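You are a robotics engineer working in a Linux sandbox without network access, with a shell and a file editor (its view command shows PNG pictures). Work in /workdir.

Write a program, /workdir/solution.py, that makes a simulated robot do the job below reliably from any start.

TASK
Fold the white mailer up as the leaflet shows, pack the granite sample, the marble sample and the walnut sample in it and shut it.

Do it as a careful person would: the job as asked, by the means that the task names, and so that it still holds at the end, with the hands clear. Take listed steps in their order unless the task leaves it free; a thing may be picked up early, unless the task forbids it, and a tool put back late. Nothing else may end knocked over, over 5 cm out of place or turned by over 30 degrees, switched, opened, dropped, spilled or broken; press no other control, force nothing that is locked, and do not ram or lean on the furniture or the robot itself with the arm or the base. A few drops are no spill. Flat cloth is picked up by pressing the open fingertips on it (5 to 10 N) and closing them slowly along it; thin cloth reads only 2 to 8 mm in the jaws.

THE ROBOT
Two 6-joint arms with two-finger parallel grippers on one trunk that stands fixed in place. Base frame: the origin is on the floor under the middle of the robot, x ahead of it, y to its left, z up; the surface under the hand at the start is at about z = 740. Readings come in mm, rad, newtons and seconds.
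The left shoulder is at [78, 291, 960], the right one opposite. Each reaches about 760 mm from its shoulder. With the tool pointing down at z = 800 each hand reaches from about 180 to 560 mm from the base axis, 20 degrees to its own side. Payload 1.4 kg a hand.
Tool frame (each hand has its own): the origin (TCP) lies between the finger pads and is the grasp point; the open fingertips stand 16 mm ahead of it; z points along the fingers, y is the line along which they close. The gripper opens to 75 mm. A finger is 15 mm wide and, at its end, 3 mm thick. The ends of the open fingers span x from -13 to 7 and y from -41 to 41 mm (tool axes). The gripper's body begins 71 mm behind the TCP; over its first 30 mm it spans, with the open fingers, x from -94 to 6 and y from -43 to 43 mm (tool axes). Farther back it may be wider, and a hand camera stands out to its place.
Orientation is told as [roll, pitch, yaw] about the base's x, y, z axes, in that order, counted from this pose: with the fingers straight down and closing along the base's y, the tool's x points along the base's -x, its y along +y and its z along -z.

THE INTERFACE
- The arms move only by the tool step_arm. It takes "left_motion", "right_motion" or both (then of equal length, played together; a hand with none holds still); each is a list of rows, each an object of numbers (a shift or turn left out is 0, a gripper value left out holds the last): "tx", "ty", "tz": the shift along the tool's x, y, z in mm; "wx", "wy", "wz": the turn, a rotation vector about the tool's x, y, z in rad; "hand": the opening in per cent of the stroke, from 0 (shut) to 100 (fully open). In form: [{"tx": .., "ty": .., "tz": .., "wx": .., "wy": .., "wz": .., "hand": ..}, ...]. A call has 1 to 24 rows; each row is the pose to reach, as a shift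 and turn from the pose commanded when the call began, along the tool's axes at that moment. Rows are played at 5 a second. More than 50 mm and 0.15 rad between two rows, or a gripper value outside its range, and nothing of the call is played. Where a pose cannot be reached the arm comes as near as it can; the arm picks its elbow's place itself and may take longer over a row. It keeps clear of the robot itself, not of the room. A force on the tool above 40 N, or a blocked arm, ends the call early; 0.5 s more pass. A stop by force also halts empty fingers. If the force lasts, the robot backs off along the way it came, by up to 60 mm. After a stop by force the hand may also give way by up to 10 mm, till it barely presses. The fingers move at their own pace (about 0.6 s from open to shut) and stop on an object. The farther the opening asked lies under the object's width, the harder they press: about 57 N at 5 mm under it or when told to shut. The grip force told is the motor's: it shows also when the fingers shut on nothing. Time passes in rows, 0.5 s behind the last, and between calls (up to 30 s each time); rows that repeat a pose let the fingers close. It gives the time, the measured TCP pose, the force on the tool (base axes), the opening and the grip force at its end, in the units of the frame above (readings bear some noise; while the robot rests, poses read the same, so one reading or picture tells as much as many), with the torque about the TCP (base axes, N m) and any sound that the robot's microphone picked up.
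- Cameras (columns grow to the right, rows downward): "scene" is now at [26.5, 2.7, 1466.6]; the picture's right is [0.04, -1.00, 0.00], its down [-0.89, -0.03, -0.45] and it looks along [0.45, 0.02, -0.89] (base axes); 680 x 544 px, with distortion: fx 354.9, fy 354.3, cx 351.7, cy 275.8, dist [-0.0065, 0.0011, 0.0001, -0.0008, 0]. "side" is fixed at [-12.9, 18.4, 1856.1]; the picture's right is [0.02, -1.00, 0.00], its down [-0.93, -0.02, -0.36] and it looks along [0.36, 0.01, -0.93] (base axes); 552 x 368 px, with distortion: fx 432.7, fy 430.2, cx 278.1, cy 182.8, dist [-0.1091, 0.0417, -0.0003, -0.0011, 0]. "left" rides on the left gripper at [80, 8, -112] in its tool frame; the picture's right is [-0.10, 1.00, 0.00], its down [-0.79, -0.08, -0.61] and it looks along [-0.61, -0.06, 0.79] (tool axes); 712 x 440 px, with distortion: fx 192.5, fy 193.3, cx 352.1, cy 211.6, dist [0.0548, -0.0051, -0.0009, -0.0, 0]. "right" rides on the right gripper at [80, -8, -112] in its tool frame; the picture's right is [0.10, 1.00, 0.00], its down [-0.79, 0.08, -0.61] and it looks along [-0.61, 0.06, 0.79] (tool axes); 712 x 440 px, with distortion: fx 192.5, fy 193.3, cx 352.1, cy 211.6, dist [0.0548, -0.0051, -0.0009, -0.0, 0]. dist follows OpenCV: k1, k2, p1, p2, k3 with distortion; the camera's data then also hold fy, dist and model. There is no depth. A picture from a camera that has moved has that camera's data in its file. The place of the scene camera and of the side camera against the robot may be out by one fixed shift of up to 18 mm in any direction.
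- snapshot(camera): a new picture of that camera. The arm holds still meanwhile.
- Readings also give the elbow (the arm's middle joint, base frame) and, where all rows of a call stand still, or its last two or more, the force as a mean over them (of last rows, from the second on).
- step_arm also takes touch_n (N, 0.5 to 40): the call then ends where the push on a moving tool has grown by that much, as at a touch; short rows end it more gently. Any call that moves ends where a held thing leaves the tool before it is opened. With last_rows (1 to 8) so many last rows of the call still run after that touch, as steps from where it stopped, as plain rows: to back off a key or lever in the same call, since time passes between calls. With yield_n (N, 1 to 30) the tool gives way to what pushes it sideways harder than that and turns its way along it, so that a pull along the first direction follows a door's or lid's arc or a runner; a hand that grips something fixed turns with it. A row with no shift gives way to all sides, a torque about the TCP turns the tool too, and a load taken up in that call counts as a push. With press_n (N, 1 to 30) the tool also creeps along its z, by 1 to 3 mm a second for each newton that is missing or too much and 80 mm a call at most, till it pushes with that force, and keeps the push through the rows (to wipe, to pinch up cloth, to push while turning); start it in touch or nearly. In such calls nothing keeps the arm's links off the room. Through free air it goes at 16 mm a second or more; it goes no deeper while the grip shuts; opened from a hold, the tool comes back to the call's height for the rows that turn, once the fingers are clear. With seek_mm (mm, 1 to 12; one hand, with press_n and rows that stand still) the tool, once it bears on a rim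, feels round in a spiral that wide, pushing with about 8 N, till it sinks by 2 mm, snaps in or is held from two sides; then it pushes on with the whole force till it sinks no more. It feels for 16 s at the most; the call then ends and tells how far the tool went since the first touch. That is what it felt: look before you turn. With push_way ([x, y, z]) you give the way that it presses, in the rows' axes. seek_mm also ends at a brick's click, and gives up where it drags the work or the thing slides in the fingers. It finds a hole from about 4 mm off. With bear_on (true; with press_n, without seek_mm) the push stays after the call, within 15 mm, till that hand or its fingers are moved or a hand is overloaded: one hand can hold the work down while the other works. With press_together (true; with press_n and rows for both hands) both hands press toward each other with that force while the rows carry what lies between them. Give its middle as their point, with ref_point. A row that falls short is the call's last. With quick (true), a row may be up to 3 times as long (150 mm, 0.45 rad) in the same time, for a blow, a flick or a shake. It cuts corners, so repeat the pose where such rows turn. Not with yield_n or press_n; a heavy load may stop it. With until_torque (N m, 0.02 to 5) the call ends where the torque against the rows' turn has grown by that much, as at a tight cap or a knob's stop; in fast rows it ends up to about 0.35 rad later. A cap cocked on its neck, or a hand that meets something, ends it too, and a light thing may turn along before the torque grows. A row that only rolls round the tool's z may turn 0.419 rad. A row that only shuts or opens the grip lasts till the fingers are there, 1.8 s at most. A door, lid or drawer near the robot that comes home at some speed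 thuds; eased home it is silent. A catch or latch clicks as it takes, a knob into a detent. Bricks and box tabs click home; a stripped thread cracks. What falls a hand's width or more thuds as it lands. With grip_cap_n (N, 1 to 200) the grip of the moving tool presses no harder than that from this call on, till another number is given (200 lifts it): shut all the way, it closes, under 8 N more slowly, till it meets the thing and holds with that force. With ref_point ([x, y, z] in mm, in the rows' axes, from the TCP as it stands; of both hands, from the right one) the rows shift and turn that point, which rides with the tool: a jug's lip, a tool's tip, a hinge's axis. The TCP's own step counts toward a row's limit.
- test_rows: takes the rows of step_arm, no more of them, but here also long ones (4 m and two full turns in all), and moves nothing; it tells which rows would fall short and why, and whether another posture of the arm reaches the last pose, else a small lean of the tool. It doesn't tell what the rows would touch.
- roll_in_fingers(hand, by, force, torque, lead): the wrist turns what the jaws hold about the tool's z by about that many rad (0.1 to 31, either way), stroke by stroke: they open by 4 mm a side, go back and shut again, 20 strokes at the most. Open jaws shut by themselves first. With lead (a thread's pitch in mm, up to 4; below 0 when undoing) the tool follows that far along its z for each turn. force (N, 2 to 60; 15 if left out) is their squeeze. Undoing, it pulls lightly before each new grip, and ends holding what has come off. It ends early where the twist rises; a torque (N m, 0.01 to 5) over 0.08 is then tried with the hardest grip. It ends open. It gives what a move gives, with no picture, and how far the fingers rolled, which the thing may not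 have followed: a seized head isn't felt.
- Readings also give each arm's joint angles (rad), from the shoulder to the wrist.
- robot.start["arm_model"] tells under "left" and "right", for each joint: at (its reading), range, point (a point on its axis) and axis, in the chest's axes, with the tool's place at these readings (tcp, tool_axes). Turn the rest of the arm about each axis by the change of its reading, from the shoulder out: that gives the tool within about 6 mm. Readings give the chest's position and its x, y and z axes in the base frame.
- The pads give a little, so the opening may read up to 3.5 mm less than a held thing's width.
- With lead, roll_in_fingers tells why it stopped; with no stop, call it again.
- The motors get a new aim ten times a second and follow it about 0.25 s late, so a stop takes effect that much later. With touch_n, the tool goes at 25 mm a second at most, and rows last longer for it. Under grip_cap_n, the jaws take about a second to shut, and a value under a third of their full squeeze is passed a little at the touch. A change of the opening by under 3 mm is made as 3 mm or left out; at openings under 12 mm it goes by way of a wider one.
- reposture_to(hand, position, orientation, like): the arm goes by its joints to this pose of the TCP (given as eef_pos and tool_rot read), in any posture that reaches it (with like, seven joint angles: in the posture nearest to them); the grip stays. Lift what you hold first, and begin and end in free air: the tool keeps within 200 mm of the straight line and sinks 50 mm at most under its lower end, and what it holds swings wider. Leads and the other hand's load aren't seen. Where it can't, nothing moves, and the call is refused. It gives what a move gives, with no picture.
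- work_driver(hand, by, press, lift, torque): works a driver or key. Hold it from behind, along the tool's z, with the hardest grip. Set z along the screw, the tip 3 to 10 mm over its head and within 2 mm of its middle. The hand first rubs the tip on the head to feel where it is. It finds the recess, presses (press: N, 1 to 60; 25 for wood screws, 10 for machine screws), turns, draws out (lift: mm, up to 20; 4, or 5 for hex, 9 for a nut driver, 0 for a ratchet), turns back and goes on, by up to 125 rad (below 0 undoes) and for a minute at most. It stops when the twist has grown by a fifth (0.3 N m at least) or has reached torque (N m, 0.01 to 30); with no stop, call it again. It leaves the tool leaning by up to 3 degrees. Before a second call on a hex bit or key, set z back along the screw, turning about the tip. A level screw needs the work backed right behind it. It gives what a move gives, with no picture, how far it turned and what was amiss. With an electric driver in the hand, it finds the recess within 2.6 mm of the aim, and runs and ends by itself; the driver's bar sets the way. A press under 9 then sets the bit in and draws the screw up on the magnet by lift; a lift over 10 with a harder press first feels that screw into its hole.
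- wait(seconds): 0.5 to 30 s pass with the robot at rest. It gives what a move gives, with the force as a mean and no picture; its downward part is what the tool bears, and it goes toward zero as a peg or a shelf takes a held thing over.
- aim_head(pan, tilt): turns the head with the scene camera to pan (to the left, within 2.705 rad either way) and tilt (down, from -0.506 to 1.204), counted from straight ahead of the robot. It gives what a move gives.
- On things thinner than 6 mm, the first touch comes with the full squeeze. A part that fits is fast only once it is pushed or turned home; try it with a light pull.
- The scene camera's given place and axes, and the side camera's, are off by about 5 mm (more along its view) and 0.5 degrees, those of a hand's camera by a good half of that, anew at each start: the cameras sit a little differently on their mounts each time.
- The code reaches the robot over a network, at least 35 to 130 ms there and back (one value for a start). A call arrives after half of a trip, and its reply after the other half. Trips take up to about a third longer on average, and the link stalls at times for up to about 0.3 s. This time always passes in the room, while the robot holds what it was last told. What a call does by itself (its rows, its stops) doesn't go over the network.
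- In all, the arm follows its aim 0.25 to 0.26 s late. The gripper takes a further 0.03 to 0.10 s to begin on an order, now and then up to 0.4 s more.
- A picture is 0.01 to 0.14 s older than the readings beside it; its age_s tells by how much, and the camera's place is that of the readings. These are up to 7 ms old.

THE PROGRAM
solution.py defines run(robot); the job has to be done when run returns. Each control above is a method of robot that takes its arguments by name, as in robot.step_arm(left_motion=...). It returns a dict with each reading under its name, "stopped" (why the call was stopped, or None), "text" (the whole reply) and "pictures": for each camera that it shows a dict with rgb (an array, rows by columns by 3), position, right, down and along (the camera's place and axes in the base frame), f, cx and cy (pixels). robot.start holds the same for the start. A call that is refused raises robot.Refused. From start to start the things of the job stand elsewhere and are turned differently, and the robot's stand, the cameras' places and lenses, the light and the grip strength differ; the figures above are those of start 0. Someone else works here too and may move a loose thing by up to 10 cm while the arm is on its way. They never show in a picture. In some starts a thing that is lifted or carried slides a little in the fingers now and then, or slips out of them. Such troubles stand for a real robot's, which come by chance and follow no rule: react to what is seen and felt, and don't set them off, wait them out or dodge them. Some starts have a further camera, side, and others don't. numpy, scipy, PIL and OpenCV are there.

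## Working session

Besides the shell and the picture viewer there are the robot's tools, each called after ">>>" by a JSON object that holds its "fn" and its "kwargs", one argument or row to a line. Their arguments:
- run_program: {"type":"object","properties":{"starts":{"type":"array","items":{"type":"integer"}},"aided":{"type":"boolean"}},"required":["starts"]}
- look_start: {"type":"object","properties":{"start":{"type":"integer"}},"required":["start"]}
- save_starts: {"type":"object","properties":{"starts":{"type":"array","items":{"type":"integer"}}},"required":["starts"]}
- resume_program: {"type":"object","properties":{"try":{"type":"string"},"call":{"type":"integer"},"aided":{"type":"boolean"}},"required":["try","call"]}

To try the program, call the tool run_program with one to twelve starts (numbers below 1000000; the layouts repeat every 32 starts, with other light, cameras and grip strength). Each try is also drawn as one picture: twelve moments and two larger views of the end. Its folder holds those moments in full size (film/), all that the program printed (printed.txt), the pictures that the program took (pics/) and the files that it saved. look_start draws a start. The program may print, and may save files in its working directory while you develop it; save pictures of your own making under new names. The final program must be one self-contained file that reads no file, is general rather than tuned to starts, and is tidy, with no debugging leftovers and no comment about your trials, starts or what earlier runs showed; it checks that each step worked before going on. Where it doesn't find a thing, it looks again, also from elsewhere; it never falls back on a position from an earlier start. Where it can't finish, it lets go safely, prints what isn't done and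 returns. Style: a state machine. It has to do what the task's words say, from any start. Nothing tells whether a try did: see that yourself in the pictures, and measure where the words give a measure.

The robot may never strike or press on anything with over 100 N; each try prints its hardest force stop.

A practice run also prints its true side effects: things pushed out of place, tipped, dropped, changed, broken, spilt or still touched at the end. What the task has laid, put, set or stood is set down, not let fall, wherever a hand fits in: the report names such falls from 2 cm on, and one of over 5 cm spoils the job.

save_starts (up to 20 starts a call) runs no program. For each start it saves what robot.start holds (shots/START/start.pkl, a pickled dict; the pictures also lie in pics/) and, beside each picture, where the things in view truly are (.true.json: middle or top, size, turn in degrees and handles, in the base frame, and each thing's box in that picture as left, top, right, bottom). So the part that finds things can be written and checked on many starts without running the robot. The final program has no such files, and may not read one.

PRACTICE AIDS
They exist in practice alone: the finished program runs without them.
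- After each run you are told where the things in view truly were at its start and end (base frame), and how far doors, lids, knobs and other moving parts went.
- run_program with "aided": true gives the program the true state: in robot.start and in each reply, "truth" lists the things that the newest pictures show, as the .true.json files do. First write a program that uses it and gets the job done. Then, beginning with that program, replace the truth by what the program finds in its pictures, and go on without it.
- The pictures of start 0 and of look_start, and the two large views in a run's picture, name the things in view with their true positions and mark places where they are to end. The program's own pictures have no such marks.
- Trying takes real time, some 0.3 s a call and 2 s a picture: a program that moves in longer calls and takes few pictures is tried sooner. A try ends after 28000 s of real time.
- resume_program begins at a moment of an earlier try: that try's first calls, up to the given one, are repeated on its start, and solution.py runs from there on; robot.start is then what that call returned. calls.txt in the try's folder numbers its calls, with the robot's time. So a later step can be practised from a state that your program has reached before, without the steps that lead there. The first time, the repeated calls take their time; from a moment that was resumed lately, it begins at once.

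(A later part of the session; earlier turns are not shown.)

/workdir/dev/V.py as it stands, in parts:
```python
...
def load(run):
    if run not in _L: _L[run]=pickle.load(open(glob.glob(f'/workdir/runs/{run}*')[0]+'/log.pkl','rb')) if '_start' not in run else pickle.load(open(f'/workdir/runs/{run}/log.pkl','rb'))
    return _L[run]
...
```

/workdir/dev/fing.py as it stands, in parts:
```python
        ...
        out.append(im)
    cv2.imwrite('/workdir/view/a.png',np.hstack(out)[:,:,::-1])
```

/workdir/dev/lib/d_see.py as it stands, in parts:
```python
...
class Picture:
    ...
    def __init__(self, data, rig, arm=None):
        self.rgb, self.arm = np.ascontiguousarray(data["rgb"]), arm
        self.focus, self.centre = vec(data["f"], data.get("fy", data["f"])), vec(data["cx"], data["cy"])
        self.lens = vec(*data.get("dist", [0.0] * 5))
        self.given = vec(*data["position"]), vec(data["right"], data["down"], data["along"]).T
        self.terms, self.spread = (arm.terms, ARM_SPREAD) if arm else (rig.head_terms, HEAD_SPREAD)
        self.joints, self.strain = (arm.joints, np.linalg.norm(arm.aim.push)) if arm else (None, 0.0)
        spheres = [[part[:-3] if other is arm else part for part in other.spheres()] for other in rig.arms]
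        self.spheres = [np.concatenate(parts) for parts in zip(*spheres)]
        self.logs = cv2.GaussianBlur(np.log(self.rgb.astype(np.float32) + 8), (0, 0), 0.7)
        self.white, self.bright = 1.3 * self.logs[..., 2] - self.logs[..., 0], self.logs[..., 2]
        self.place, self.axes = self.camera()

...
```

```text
truly, at the end (base frame, mm): white mailer middle [377.0, -13.0, 741.0], turned -93.0 degrees; granite sample middle [381.0, 43.0, 752.0], turned -93.0 degrees; white mailer inside top [381.0, -13.0, 743.0], turned -93.0 degrees; marble sample middle [381.0, -8.0, 752.0], turned -94.0 degrees; walnut sample middle [376.0, -60.0, 752.0], turned -94.0 degrees; white mailer left wall top middle [381.0, 92.0, 805.0], turned to 86.0 degrees (shut 90.0, open 0.0); white mailer right wall top middle [372.0, -118.0, 804.0], turned to 92.8 degrees (shut 90.0, open 0.0); white mailer left outer wall middle [382.0, 95.0, 773.0], turned to 89.6 degrees (shut 90.0, open 0.0); white mailer right outer wall middle [372.0, -122.0, 773.0], turned to 89.6 degrees (shut 90.0, open 0.0); white mailer right back ear middle [406.0, -120.0, 771.0], turned to 89.6 degrees (shut 90.0, open 0.0); white mailer left back ear middle [415.0, 90.0, 771.0], turned to 89.6 degrees (shut 90.0, open 0.0); white mailer left inner wall middle [381.0, 88.0, 774.0], turned to 93.3 degrees (shut 90.0, open 0.0); white mailer left lid wing middle [381.0, 82.0, 779.0], turned to 93.3 degrees (shut 90.0, open 0.0); white mailer right inner wall middle [372.0, -114.0, 773.0], turned to 86.6 degrees (shut 90.0, open 0.0); white mailer left front ear middle [347.0, 93.0, 772.0], turned to 89.5 degrees (shut 90.0, open 0.0); white mailer right lid wing middle [373.0, -108.0, 779.0], turned to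 95.2 degrees (shut 90.0, open 0.0)
truly, parts that move: white mailer left front ear turns from 90 (shut) to 0 (open) degrees: -0 at the start, -72.7 to 157.7 on the way, 89.5 at the end; white mailer left inner wall turns from 90 (shut) to 0 (open) degrees: 0 at the start, -1.3 to 99.3 on the way, 93.3 at the end; white mailer left wall top turns from 90 (shut) to 0 (open) degrees: 0 at the start, 0 to 99.1 on the way, 86 at the end; white mailer left outer wall turns from 90 (shut) to 0 (open) degrees: 0 at the start, -0.1 to 90.5 on the way, 89.6 at the end; white mailer tuck flap turns from 90 (shut) to 0 (open) degrees: -0 at the start, -0 to 116.3 on the way, 88.6 at the end; white mailer front wall turns from 90 (shut) to 0 (open) degrees: 0 at the start, 0 to 159.3 on the way, 89.2 at the end; white mailer left lid wing turns from 90 (shut) to 0 (open) degrees: 0 at the start, 0 to 157.6 on the way, 93.3 at the end; white mailer lid turns from 90 (shut) to 0 (open) degrees: -0 at the start, -23.3 to 91 on the way, 91 at the end

start 208: the program ran to its end; ended at 1165 s after 630 calls; force stops 1, the hardest at 40 N; side effects: none; picture: runs/101_start208/film.png
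truly, at the start (base frame, mm): white mailer middle [426.0, -60.0, 741.0], turned -108.0 degrees; granite sample middle [290.0, 143.0, 749.0], turned 13.0 degrees; white mailer inside top [429.0, -62.0, 743.0], turned -108.0 degrees; marble sample middle [380.0, 266.0, 749.0], turned 170.0 degrees; walnut sample middle [384.0, -410.0, 749.0], turned 93.0 degrees; white mailer right wall top middle [372.0, -227.0, 741.0], turned to 0.0 degrees (shut 90.0, open 0.0); white mailer right outer wall middle [382.0, -194.0, 741.0], turned to 0.0 degrees (shut 90.0, open 0.0); white mailer right inner wall middle [361.0, -259.0, 741.0], turned to 0.0 degrees (shut 90.0, open 0.0); white mailer left front ear middle [379.0, 94.0, 741.0], turned to -0.0 degrees (shut 90.0, open 0.0); white mailer right back ear middle [472.0, -215.0, 741.0], turned to 0.0 degrees (shut 90.0, open 0.0); white mailer right front ear middle [297.0, -158.0, 741.0], turned to -0.0 degrees (shut 90.0, open 0.0); white mailer front wall middle [337.0, -32.0, 741.0], turned to 0.0 degrees (shut 90.0, open 0.0); white mailer left outer wall middle [469.0, 73.0, 741.0], turned to 0.0 degrees (shut 90.0, open 0.0); white mailer left wall top middle [480.0, 106.0, 741.0], turned to 0.0 degrees (shut 90.0, open 0.0); white mailer left inner wall middle [490.0, 138.0, 741.0], turned to 0.0 degrees (shut 90.0, open 0.0); white mailer right lid wing middle [565.0, -232.0, 741.0], turned to 0.0 degrees (shut 90.0, open 0.0)
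truly, at the end (base frame, mm): white mailer middle [380.0, -13.0, 741.0], turned -90.0 degrees; granite sample middle [380.0, 35.0, 752.0], turned 91.0 degrees; white mailer inside top [384.0, -13.0, 743.0], turned -90.0 degrees; walnut sample middle [387.0, -66.0, 752.0], turned 92.0 degrees; white mailer left wall top middle [379.0, 92.0, 804.0], turned to 94.8 degrees (shut 90.0, open 0.0); white mailer right wall top middle [380.0, -119.0, 805.0], turned to 90.3 degrees (shut 90.0, open 0.0); white mailer left outer wall middle [379.0, 95.0, 773.0], turned to 89.6 degrees (shut 90.0, open 0.0); white mailer right outer wall middle [380.0, -122.0, 773.0], turned to 89.6 degrees (shut 90.0, open 0.0); white mailer left back ear middle [412.0, 92.0, 771.0], turned to 89.6 degrees (shut 90.0, open 0.0); white mailer left inner wall middle [379.0, 88.0, 773.0], turned to 84.9 degrees (shut 90.0, open 0.0); white mailer right inner wall middle [380.0, -115.0, 773.0], turned to 89.1 degrees (shut 90.0, open 0.0); white mailer left lid wing middle [380.0, 79.0, 779.0], turned to 101.9 degrees (shut 90.0, open 0.0); white mailer left front ear middle [345.0, 91.0, 772.0], turned to 89.5 degrees (shut 90.0, open 0.0); white mailer right front ear middle [346.0, -119.0, 772.0], turned to 89.5 degrees (shut 90.0, open 0.0); white mailer lid middle [380.0, -13.0, 802.0], turned to 91.2 degrees (shut 90.0, open 0.0); white mailer back wall middle [441.0, -13.0, 773.0], turned to 91.0 degrees (shut 90.0, open 0.0)
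truly, parts that move: white mailer right wall top turns from 90 (shut) to 0 (open) degrees: 0 at the start, 0 to 98.8 on the way, 90.3 at the end; white mailer right outer wall turns from 90 (shut) to 0 (open) degrees: 0 at the start, 0 to 90 on the way, 89.6 at the end; white mailer right inner wall turns from 90 (shut) to 0 (open) degrees: 0 at the start, 0 to 109.4 on the way, 89.1 at the end; white mailer left front ear turns from 90 (shut) to 0 (open) degrees: -0 at the start, -75.7 to 157.5 on the way, 89.5 at the end; white mailer right back ear turns from 90 (shut) to 0 (open) degrees: 0 at the start, -46.7 to 160 on the way, 89.5 at the end; white mailer right front ear turns from 90 (shut) to 0 (open) degrees: -0 at the start, -75.7 to 157.8 on the way, 89.5 at the end; white mailer front wall turns from 90 (shut) to 0 (open) degrees: 0 at the start, 0 to 160.2 on the way, 89.3 at the end; white mailer left outer wall turns from 90 (shut) to 0 (open) degrees: 0 at the start, -0.1 to 90.4 on the way, 89.6 at the end

start 211: the program ran to its end; ended at 1211 s after 654 calls; force stops 0; side effects: none; picture: runs/101_start211/film.png
truly, at the start (base frame, mm): white mailer middle [343.0, 57.0, 741.0], turned -143.0 degrees; granite sample middle [216.0, 379.0, 749.0], turned -100.0 degrees; white mailer inside top [346.0, 54.0, 743.0], turned -143.0 degrees; marble sample middle [444.0, 483.0, 749.0], turned 45.0 degrees; walnut sample middle [451.0, -370.0, 749.0], turned 14.0 degrees; white mailer left front ear middle [394.0, 210.0, 741.0], turned to -0.0 degrees (shut 90.0, open 0.0); white mailer right back ear middle [293.0, -96.0, 741.0], turned to 0.0 degrees (shut 90.0, open 0.0); white mailer right outer wall middle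 [231.0, -27.0, 741.0], turned to 0.0 degrees (shut 90.0, open 0.0); white mailer right wall top middle [204.0, -48.0, 741.0], turned to 0.0 degrees (shut 90.0, open 0.0); white mailer front wall middle [288.0, 131.0, 741.0], turned to 0.0 degrees (shut 90.0, open 0.0); white mailer right inner wall middle [176.0, -68.0, 741.0], turned to 0.0 degrees (shut 90.0, open 0.0); white mailer left wall top middle [483.0, 162.0, 741.0], turned to 0.0 degrees (shut 90.0, open 0.0); white mailer left outer wall middle [455.0, 141.0, 741.0], turned to 0.0 degrees (shut 90.0, open 0.0); white mailer left inner wall middle [511.0, 183.0, 741.0], turned to 0.0 degrees (shut 90.0, open 0.0); white mailer right lid wing middle [358.0, -163.0, 741.0], turned to 0.0 degrees (shut 90.0, open 0.0); white mailer back wall middle [399.0, -17.0, 741.0], turned to -0.0 degrees (shut 90.0, open 0.0)
truly, at the end (base frame, mm): white mailer middle [375.0, -16.0, 741.0], turned -92.0 degrees; granite sample middle [382.0, 33.0, 752.0], turned -94.0 degrees; marble sample middle [378.0, -16.0, 752.0], turned 84.0 degrees; walnut sample middle [378.0, -70.0, 752.0], turned 87.0 degrees; white mailer right wall top middle [371.0, -121.0, 804.0], turned to 92.7 degrees (shut 90.0, open 0.0); white mailer left wall top middle [379.0, 89.0, 804.0], turned to 94.9 degrees (shut 90.0, open 0.0); white mailer right outer wall middle [371.0, -124.0, 773.0], turned to 89.6 degrees (shut 90.0, open 0.0); white mailer left outer wall middle [380.0, 93.0, 773.0], turned to 89.6 degrees (shut 90.0, open 0.0); white mailer right inner wall middle [371.0, -117.0, 773.0], turned to 86.6 degrees (shut 90.0, open 0.0); white mailer left back ear middle [413.0, 88.0, 771.0], turned to 89.6 degrees (shut 90.0,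 open 0.0); white mailer right lid wing middle [372.0, -111.0, 779.0], turned to 95.4 degrees (shut 90.0, open 0.0); white mailer left inner wall middle [379.0, 86.0, 773.0], turned to 85.5 degrees (shut 90.0, open 0.0); white mailer left lid wing middle [380.0, 80.0, 779.0], turned to 93.2 degrees (shut 90.0, open 0.0); white mailer left front ear middle [345.0, 91.0, 772.0], turned to 89.5 degrees (shut 90.0, open 0.0); white mailer right front ear middle [337.0, -119.0, 772.0], turned to 89.5 degrees (shut 90.0, open 0.0); white mailer lid middle [376.0, -16.0, 802.0], turned to 91.5 degrees (shut 90.0, open 0.0)
truly, parts that move: white mailer left front ear turns from 90 (shut) to 0 (open) degrees: -0 at the start, -73.2 to 158 on the way, 89.5 at the end; white mailer right back ear turns from 90 (shut) to 0 (open) degrees: 0 at the start, -41.3 to 160.5 on the way, 89.6 at the end; white mailer right outer wall turns from 90 (shut) to 0 (open) degrees: 0 at the start, 0 to 90.5 on the way, 89.6 at the end; white mailer right wall top turns from 90 (shut) to 0 (open) degrees: 0 at the start, 0 to 99.1 on the way, 92.7 at the end; white mailer front wall turns from 90 (shut) to 0 (open) degrees: 0 at the start, 0 to 159.5 on the way, 89.4 at the end; white mailer right inner wall turns from 90 (shut) to 0 (open) degrees: 0 at the start, -1.4 to 107.2 on the way, 86.6 at the end; white mailer left wall top turns from 90 (shut) to 0 (open) degrees: 0 at the start, 0 to 99.4 on the way, 94.9 at the end; white mailer left outer wall turns from 90 (shut) to 0 (open) degrees: 0 at the start, -0.1 to 90.4 on the way, 89.6 at the end

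start 213: the program ran to its end; ended at 1164 s after 643 calls; force stops 0; side effects: none; picture: runs/101_start213/film.png
truly, at the start (base frame, mm): white mailer middle [416.0, 111.0, 741.0], turned -116.0 degrees; granite sample middle [249.0, 383.0, 749.0], turned 102.0 degrees; white mailer inside top [419.0, 109.0, 743.0], turned -116.0 degrees; marble sample middle [438.0, 405.0, 749.0], turned 177.0 degrees; walnut sample middle [349.0, -390.0, 749.0], turned 83.0 degrees; white mailer right inner wall middle [324.0, -77.0, 741.0], turned to 0.0 degrees (shut 90.0, open 0.0); white mailer right wall top middle [339.0, -46.0, 741.0], turned to 0.0 degrees (shut 90.0, open 0.0); white mailer right front ear middle [275.0, 32.0, 741.0], turned to -0.0 degrees (shut 90.0, open 0.0); white mailer right outer wall middle [354.0, -15.0, 741.0], turned to 0.0 degrees (shut 90.0, open 0.0); white mailer left front ear middle [392.0, 270.0, 741.0], turned to -0.0 degrees (shut 90.0, open 0.0); white mailer left outer wall middle [477.0, 237.0, 741.0], turned to 0.0 degrees (shut 90.0, open 0.0); white mailer left wall top middle [493.0, 268.0, 741.0], turned to 0.0 degrees (shut 90.0, open 0.0); white mailer right back ear middle [440.0, -48.0, 741.0], turned to 0.0 degrees (shut 90.0, open 0.0); white mailer front wall middle [332.0, 152.0, 741.0], turned to 0.0 degrees (shut 90.0, open 0.0); white mailer left inner wall middle [508.0, 299.0, 741.0], turned to 0.0 degrees (shut 90.0, open 0.0); white mailer left back ear middle [556.0, 190.0, 741.0], turned to 0.0 degrees (shut 90.0, open 0.0)
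truly, at the end (base frame, mm): white mailer middle [386.0, -10.0, 741.0], turned -90.0 degrees; granite sample middle [390.0, 41.0, 752.0], turned 87.0 degrees; marble sample middle [393.0, -9.0, 752.0], turned 87.0 degrees; walnut sample middle [388.0, -62.0, 752.0], turned 90.0 degrees; white mailer left wall top middle [386.0, 96.0, 804.0], turned to 92.8 degrees (shut 90.0, open 0.0); white mailer right wall top middle [385.0, -115.0, 804.0], turned to 92.8 degrees (shut 90.0, open 0.0); white mailer left outer wall middle [386.0, 99.0, 773.0], turned to 89.6 degrees (shut 90.0, open 0.0); white mailer left back ear middle [420.0, 95.0, 771.0], turned to 89.6 degrees (shut 90.0, open 0.0); white mailer right outer wall middle [385.0, -118.0, 773.0], turned to 89.6 degrees (shut 90.0, open 0.0); white mailer left inner wall middle [386.0, 92.0, 773.0], turned to 86.5 degrees (shut 90.0, open 0.0); white mailer left lid wing middle [387.0, 86.0, 779.0], turned to 94.0 degrees (shut 90.0, open 0.0); white mailer right back ear middle [419.0, -115.0, 771.0], turned to 89.6 degrees (shut 90.0, open 0.0); white mailer left front ear middle [352.0, 96.0, 772.0], turned to 89.6 degrees (shut 90.0, open 0.0); white mailer right inner wall middle [385.0, -111.0, 773.0], turned to 86.6 degrees (shut 90.0, open 0.0); white mailer right lid wing middle [386.0, -104.0, 779.0], turned to 96.0 degrees (shut 90.0, open 0.0); white mailer right front ear middle [351.0, -115.0, 772.0], turned to 89.5 degrees (shut 90.0, open 0.0)
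truly, parts that move: white mailer right inner wall turns from 90 (shut) to 0 (open) degrees: 0 at the start, 0 to 108 on the way, 86.6 at the end; white mailer right wall top turns from 90 (shut) to 0 (open) degrees: 0 at the start, 0 to 99.2 on the way, 92.8 at the end; white mailer right front ear turns from 90 (shut) to 0 (open) degrees: -0 at the start, -73.4 to 157.7 on the way, 89.5 at the end; white mailer right outer wall turns from 90 (shut) to 0 (open) degrees: 0 at the start, 0 to 90.4 on the way, 89.6 at the end; white mailer left front ear turns from 90 (shut) to 0 (open) degrees: -0 at the start, -73.4 to 157 on the way, 89.6 at the end; white mailer left outer wall turns from 90 (shut) to 0 (open) degrees: 0 at the start, -0.1 to 90.4 on the way, 89.6 at the end; white mailer left wall top turns from 90 (shut) to 0 (open) degrees: 0 at the start, 0 to 98.9 on the way, 92.8 at the end; white mailer right back ear turns from 90 (shut) to 0 (open) degrees: 0 at the start, -50.1 to 156.6 on the way, 89.6 at the end

start 220: the program ran to its end; ended at 1190 s after 652 calls; force stops 0; side effects: none; picture: runs/101_start220/film.png
truly, at the start (base frame, mm): white mailer middle [458.0, 41.0, 741.0], turned -127.0 degrees; granite sample middle [495.0, 356.0, 749.0], turned -2.0 degrees; white mailer inside top [461.0, 39.0, 743.0], turned -127.0 degrees; marble sample middle [638.0, 280.0, 749.0], turned -136.0 degrees; walnut sample middle [489.0, -296.0, 749.0], turned 127.0 degrees; white mailer right inner wall middle [331.0, -125.0, 741.0], turned to 0.0 degrees (shut 90.0, open 0.0); white mailer right wall top middle [352.0, -98.0, 741.0], turned to 0.0 degrees (shut 90.0, open 0.0); white mailer right outer wall middle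 [373.0, -70.0, 741.0], turned to 0.0 degrees (shut 90.0, open 0.0); white mailer right front ear middle [305.0, -9.0, 741.0], turned to -0.0 degrees (shut 90.0, open 0.0); white mailer front wall middle [384.0, 97.0, 741.0], turned to 0.0 degrees (shut 90.0, open 0.0); white mailer right back ear middle [451.0, -120.0, 741.0], turned to 0.0 degrees (shut 90.0, open 0.0); white mailer left front ear middle [465.0, 202.0, 741.0], turned to -0.0 degrees (shut 90.0, open 0.0); white mailer left outer wall middle [543.0, 152.0, 741.0], turned to 0.0 degrees (shut 90.0, open 0.0); white mailer right lid wing middle [532.0, -167.0, 741.0], turned to 0.0 degrees (shut 90.0, open 0.0); white mailer back wall middle [532.0, -16.0, 741.0], turned to -0.0 degrees (shut 90.0, open 0.0); white mailer left wall top middle [564.0, 180.0, 741.0], turned to 0.0 degrees (shut 90.0, open 0.0)
truly, at the end (base frame, mm): white mailer middle [384.0, -16.0, 741.0], turned -89.0 degrees; granite sample middle [385.0, 33.0, 752.0], turned 88.0 degrees; white mailer inside top [388.0, -16.0, 743.0], turned -89.0 degrees; marble sample middle [391.0, -15.0, 752.0], turned -90.0 degrees; walnut sample middle [391.0, -67.0, 752.0], turned 92.0 degrees; white mailer right wall top middle [386.0, -121.0, 804.0], turned to 91.9 degrees (shut 90.0, open 0.0); white mailer left wall top middle [382.0, 89.0, 804.0], turned to 93.9 degrees (shut 90.0, open 0.0); white mailer right outer wall middle [386.0, -124.0, 773.0], turned to 89.6 degrees (shut 90.0, open 0.0); white mailer left outer wall middle [382.0, 93.0, 773.0], turned to 89.6 degrees (shut 90.0, open 0.0); white mailer left back ear middle [416.0, 90.0, 771.0], turned to 89.6 degrees (shut 90.0, open 0.0); white mailer right back ear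 middle [419.0, -120.0, 771.0], turned to 89.6 degrees (shut 90.0, open 0.0); white mailer right inner wall middle [386.0, -117.0, 773.0], turned to 87.4 degrees (shut 90.0, open 0.0); white mailer left inner wall middle [382.0, 86.0, 773.0], turned to 85.5 degrees (shut 90.0, open 0.0); white mailer right lid wing middle [386.0, -111.0, 779.0], turned to 93.6 degrees (shut 90.0, open 0.0); white mailer left lid wing middle [383.0, 80.0, 779.0], turned to 94.3 degrees (shut 90.0, open 0.0); white mailer right front ear middle [351.0, -121.0, 772.0], turned to 89.5 degrees (shut 90.0, open 0.0)
truly, parts that move: white mailer right inner wall turns from 90 (shut) to 0 (open) degrees: 0 at the start, -1.3 to 108.4 on the way, 87.4 at the end; white mailer right wall top turns from 90 (shut) to 0 (open) degrees: 0 at the start, 0 to 98.6 on the way, 91.9 at the end; white mailer right outer wall turns from 90 (shut) to 0 (open) degrees: 0 at the start, 0 to 90.4 on the way, 89.6 at the end; white mailer right front ear turns from 90 (shut) to 0 (open) degrees: -0 at the start, -74.9 to 158.8 on the way, 89.5 at the end; white mailer front wall turns from 90 (shut) to 0 (open) degrees: 0 at the start, 0 to 160 on the way, 89.2 at the end; white mailer right back ear turns from 90 (shut) to 0 (open) degrees: 0 at the start, -44.4 to 156.3 on the way, 89.6 at the end; white mailer left front ear turns from 90 (shut) to 0 (open) degrees: -0 at the start, -74.9 to 157.7 on the way, 89.5 at the end; white mailer left outer wall turns from 90 (shut) to 0 (open) degrees: 0 at the start, -0.1 to 90.5 on the way, 89.6 at the end
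```

View /workdir/runs/101_start208/film.png

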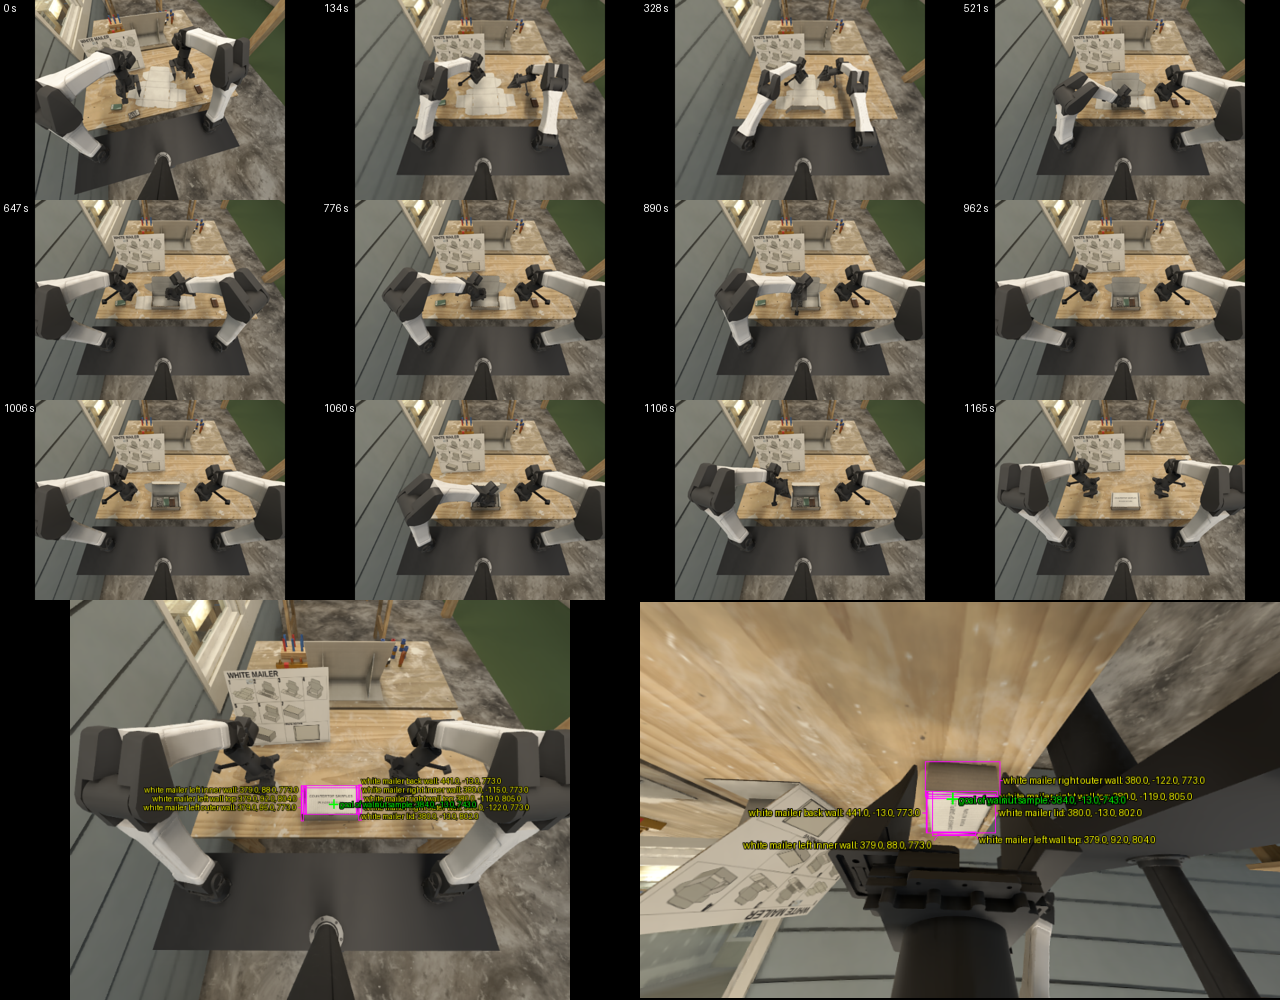

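```bash
cd /workdir/runs; ls 101_start208 101_start208/film; ls 101_start208/pics | wc -l; for d in 101_*; do echo == $d; cat $d/printed.txt; done; grep -n -i "stop" 101_start208/calls.txt | head; grep -n -i "stop" 101_start217/calls.txt | head; head -5 101_start208/calls.txt
```

```text
101_start208:
calls.txt
film
film.png
pics
printed.txt
solution.py

101_start208/film:
00_0s.png
01_134s.png
02_328s.png
03_521s.png
04_647s.png
05_776s.png
06_890s.png
07_962s.png
08_1006s.png
09_1060s.png
10_1106s.png
11_1165s.png
390
== 101_start200
== 101_start203
== 101_start205
== 101_start208
== 101_start211
== 101_start213
== 101_start216
== 101_start217
pack granite: a move ended early: stopped in row 1 (left hand): the force on the tool passed its limit at 40 N (the readings are from after the stop); the commanded pose is now the measured one
== 101_start220
== 101_start223
1 5.4 s step_arm
2 6.6 s aim_head
3 6.7 s snapshot
4 9.0 s snapshot
5 9.1 s snapshot
```

```bash
cd /workdir/dev; cat > ends.py <<'E'
# sheet of the packed and the shut mailer, from the program's own scene pictures: ends.py RUN
import sys,glob,json,cv2,numpy as np
ims=[]
for d in sorted(glob.glob(f'/workdir/runs/{sys.argv[1]}_start*')):
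    fs=sorted(glob.glob(d+'/pics/*scene*.png'),key=lambda f:int(f.split('/')[-1].split('_')[0]))
    col=[]
    for f in (fs[int(sys.argv[2]) if len(sys.argv)>2 else -9],fs[-1]):
        j=json.load(open(f[:-4]+'.json')); im=cv2.imread(f)
        A=np.array([j['right'],j['down'],j['along']]); q=A@(np.array([395,-20,790])-j['position'])
        u,v=int(j['cx']+j['f']*q[0]/q[2]),int(j['cy']+j['f']*q[1]/q[2])
        c=cv2.resize(im[v-60:v+60,u-80:u+80],None,fx=2,fy=2,interpolation=cv2.INTER_CUBIC)
        cv2.putText(c,d.split('start')[1],(3,14),0,.5,(0,0,255)); col.append(c)
    ims.append(np.vstack(col))
while len(ims)%5: ims.append(ims[0]*0)
cv2.imwrite('/workdir/view/a.png',np.vstack([np.hstack(ims[k:k+5]) for k in range(0,len(ims),5)]))
E
ls ../runs/101_start208/pics | tail -8; python3 ends.py 101
```

```text
650_right.json
650_right.png
664_scene.json
664_scene.png
665_left.json
665_left.png
666_right.json
666_right.png
```

View /workdir/view/a.png

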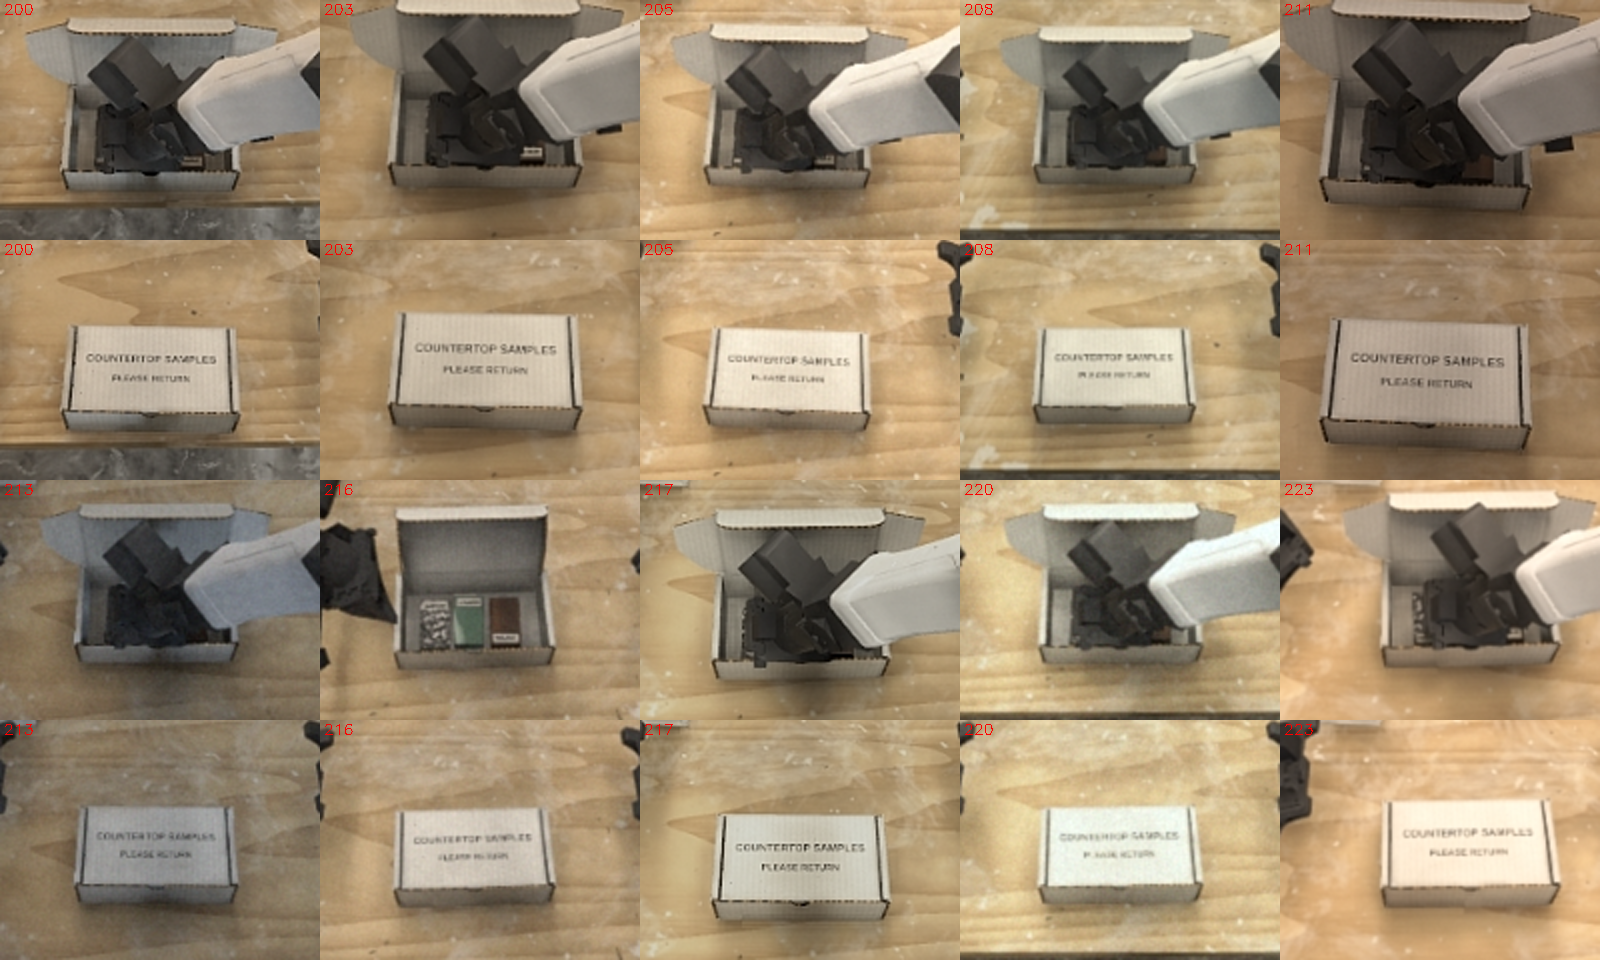

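```bash
cd /workdir/dev; python3 ends.py 101 -5; ls ../runs/101_start216/pics | grep scene.png | tail -14 | tr '\n' ' '; echo;  ls ../runs/101_start208/pics | grep scene.png | tail -14 | tr '\n' ' '
```

```text
573_scene.png 577_scene.png 580_scene.png 593_scene.png 597_scene.png 601_scene.png 609_scene.png 624_scene.png 628_scene.png 631_scene.png 637_scene.png 641_scene.png 644_scene.png 650_scene.png 
572_scene.png 576_scene.png 580_scene.png 593_scene.png 597_scene.png 600_scene.png 612_scene.png 616_scene.png 620_scene.png 633_scene.png 637_scene.png 641_scene.png 649_scene.png 664_scene.png 
```

View /workdir/view/a.png

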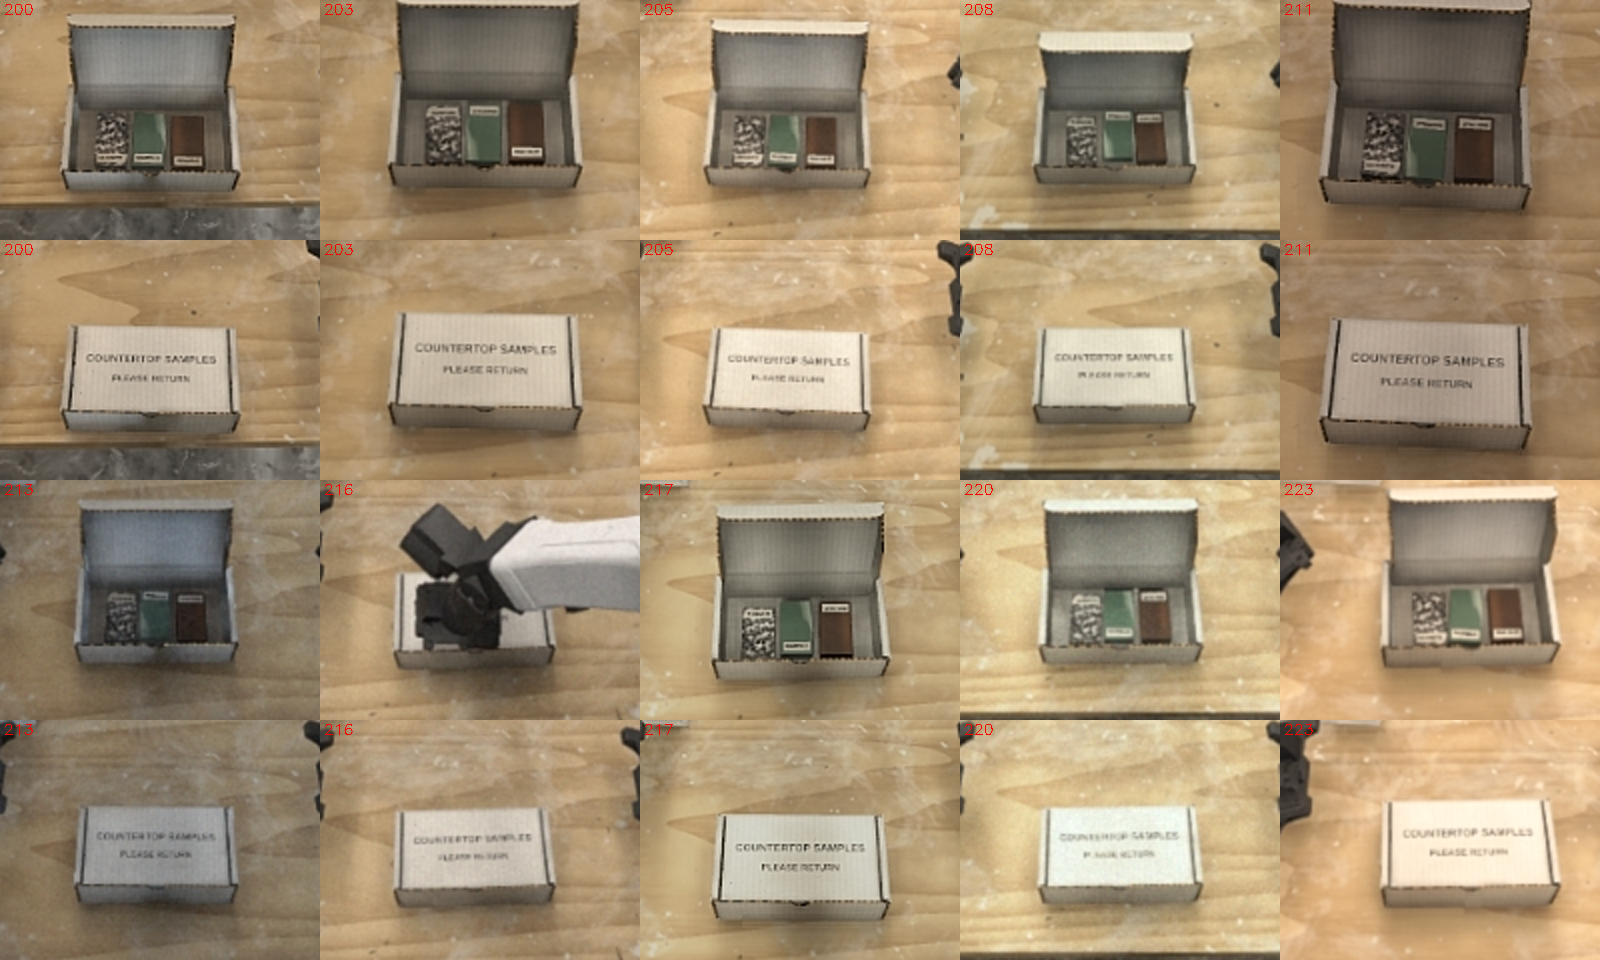

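```bash
cd /workdir/dev; cp ../solution.py final_101.py; cat lib/b_rig.py; ls ../runs/101_start217/pics | grep png | awk -F_ '$1>470' | sort -n | tr '\n' ' '
```

```text
# ---------------------------------------------------------------- motion

class Trouble(Exception):
    """A step of the job did not work."""


class Rig:
    """Both arms, moved through true fingertip poses."""

    def __init__(self, robot):
        self.robot = robot
        self.carrying, self.clicks = False, 0
        self.head_terms = np.zeros(6)
        self.left, self.right = self.arms = Arm("left"), Arm("right")
        self.take(robot.start)
        for arm in self.arms:
            arm.resync()
            arm.adrift = False

    def take(self, reply):
        self.reply = reply
        for arm in self.arms:
            arm.take(reply)

    def other(self, arm):
        return self.left if arm is self.right else self.right

    def move(self, *jobs, speed=25.0, **options):
        """Moves arms along straight lines through their steps, at so many mm a row. False if it was stopped."""
        plans = []
        for arm, way in jobs:
            at, steps = arm.aim, []
            for step in way if isinstance(way, list) else [way]:
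                count = max(np.linalg.norm(step.p - at.p) / speed, np.linalg.norm(rotvec(at.R.T @ step.R)) / 0.11,
                            np.linalg.norm(step.push - at.push) / 5, 1)
                count = math.ceil(count - 1e-6)
                steps += [blend(at, step, i / count) for i in range(1, count + 1)]
                at = step
            plans.append((arm, [(step, arm.solve(step._replace(p=step.p + arm.trim))) for step in steps]))
        return self.play(plans, options)

    def swing(self, *jobs):
        """Moves arms by their joints through free air, each through its steps."""
        plans = []
        for arm, way in jobs:
            arm.trim = np.zeros(3)
            at, rows = inverse(arm.side, *arm.command), []
            at = arm.joints if at is None else at
            for step in way if isinstance(way, list) else [way]:
                q = arm.solve(step)
                if q is None:
                    raise Trouble(f"the {arm.name} hand can't reach {step.p.round()}")
                count = math.ceil(max(np.abs(q - at)[:3].sum() / 0.1, np.abs(q - at).sum() / 0.2, 1))
                rows += [(step, kept_clear(arm.side, at + (q - at) * i / count)) for i in range(1, count)] + [(step, q)]
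                at = q
            plans.append((arm, rows))
        return self.play(plans, {})

    def play(self, plans, options, patience=15):
        """Plays rows of (step, joint angles), going on after card has slid off a finger or jolted the resting hand."""
        plans = [(arm, self.spaced(arm, rows)) for arm, rows in plans]
        length = max(len(rows) for _, rows in plans)
        holding = [(arm, arm.aim) for arm in self.arms if arm not in dict(plans)]
        plans = [(arm, rows + rows[-1:] * (length - len(rows))) for arm, rows in plans]
        for first in range(0, length, 24):
            motion = {}
            for arm, rows in plans:
                p0, R0 = arm.command
                motion[arm.name + "_motion"] = [
                    dict(zip(("tx", "ty", "tz", "wx", "wy", "wz", "hand"),
                             map(float, (*R0.T @ (p - p0), *rotvec(R0.T @ R), np.clip(step.grip / 0.75, 0, 100)))))
                    for step, p, R in rows[first:first + 24]]
            self.take(self.robot.step_arm(**motion, **options))
            self.clicks += "".join(re.findall("heard:.*", self.reply["text"])).count("click")
            halted = self.reply["stopped"] or "short" in self.reply["text"]
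            for arm, rows in plans:
                step, p, R = rows[first:first + 24][-1]
                arm.aim, arm.command = step, (p, R)
            for arm in self.arms if self.reply["stopped"] else dict(plans) if halted else ():
                arm.resync()
            jolts = [arm.name + r" hand\): the force" for arm, aim in holding if aim.push.any()]
            lost = re.search(r"row (\d+).*(" + "|".join(["held thing left"] + jolts) + ")", self.reply["text"])
            if lost and patience > 0 and not self.carrying:
                if holding:
                    self.move(*holding, speed=4)
                done = min(first + int(lost[1]), length - 1)
                return self.play([(arm, [(step, inverse(arm.side, p, R)) for step, p, R in rows[done:]])
                                  for arm, rows in plans], options, patience - (5 if "force" in lost[2] else 1))
            if halted and "touch_n" in options and self.reply["stopped"]:
                return False
            if halted:
                raise Trouble("a move ended early: " + str(self.reply["stopped"] or "out of reach"))
        return True

    @staticmethod
    def spaced(arm, rows):
        """TCP poses for the rows' joint angles, with more rows put in where one would be too long."""
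        out, at = [], Step(*arm.command)
        for step, q in rows:
            if joint_room(q) < 0.004:
                raise Trouble(f"the {arm.name} hand can't reach {step.p.round()}")
            to = Step(*forward(arm.side, q)[:2])
            count = math.ceil(max(np.linalg.norm(to.p - at.p) / 45, np.linalg.norm(rotvec(at.R.T @ to.R)) / 0.14, 0.5))
            out += [(step, *blend(at, to, i / count)[:2]) for i in range(1, count + 1)]
            at = to
        return out

    def settle(self, *arms, tolerance=0.8, limit=8, **pressing):
        """Takes out what the soft joints leave of the way: in free air, or along a top that is pressed on."""
        for _ in range(3):
            errors = [(arm, (arm.aim.p - arm.pose().p) * [1, 1, not pressing]) for arm in arms]
            errors = [(arm, error) for arm, error in errors if np.linalg.norm(error) > tolerance]
            if not errors:
                return
            for arm, error in errors:
                trim = np.clip(arm.trim + 0.9 * error, -limit, limit)
                if joint_room(arm.solve(arm.aim._replace(p=arm.aim.p + trim))) > 0.01:
                    arm.trim = trim
            self.move(*[(arm, arm.aim) for arm in arms], **pressing)

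    def anchor(self, *arms):
        """Makes the commanded poses known again, in free air."""
        for arm in arms:
            place, angles, joints = (self.reply[arm.name + key] for key in ("_eef_pos", "_tool_rot", "_joint angles"))
            arm.resync()
            with suppress(self.robot.Refused):
                self.take(self.robot.reposture_to(hand=arm.name, position=place, orientation=angles, like=joints))
                arm.adrift = False

    def picture(self, arm=None):
        camera = arm.name if arm else "scene"
        return Picture(self.robot.snapshot(camera=camera)["pictures"][camera], self, arm)

    def wait(self, seconds):
        self.take(self.robot.wait(seconds=seconds))
472_left.png 493_scene.png 494_left.png 495_right.png 497_left.png 499_left.png 507_scene.png 514_left.png 515_scene.png 518_scene.png 519_left.png 520_right.png 522_left.png 524_left.png 534_scene.png 541_left.png 542_scene.png 545_scene.png 546_left.png 547_right.png 549_right.png 551_right.png 559_scene.png 565_right.png 566_scene.png 569_scene.png 570_left.png 571_right.png 574_scene.png 577_scene.png 578_right.png 590_scene.png 591_left.png 592_right.png 594_scene.png 597_scene.png 598_left.png 609_scene.png 610_left.png 611_right.png 614_scene.png 617_scene.png 618_right.png 630_scene.png 631_left.png 632_right.png 634_scene.png 635_left.png 638_scene.png 639_right.png 646_scene.png 647_right.png 661_scene.png 662_left.png 663_right.png 
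```

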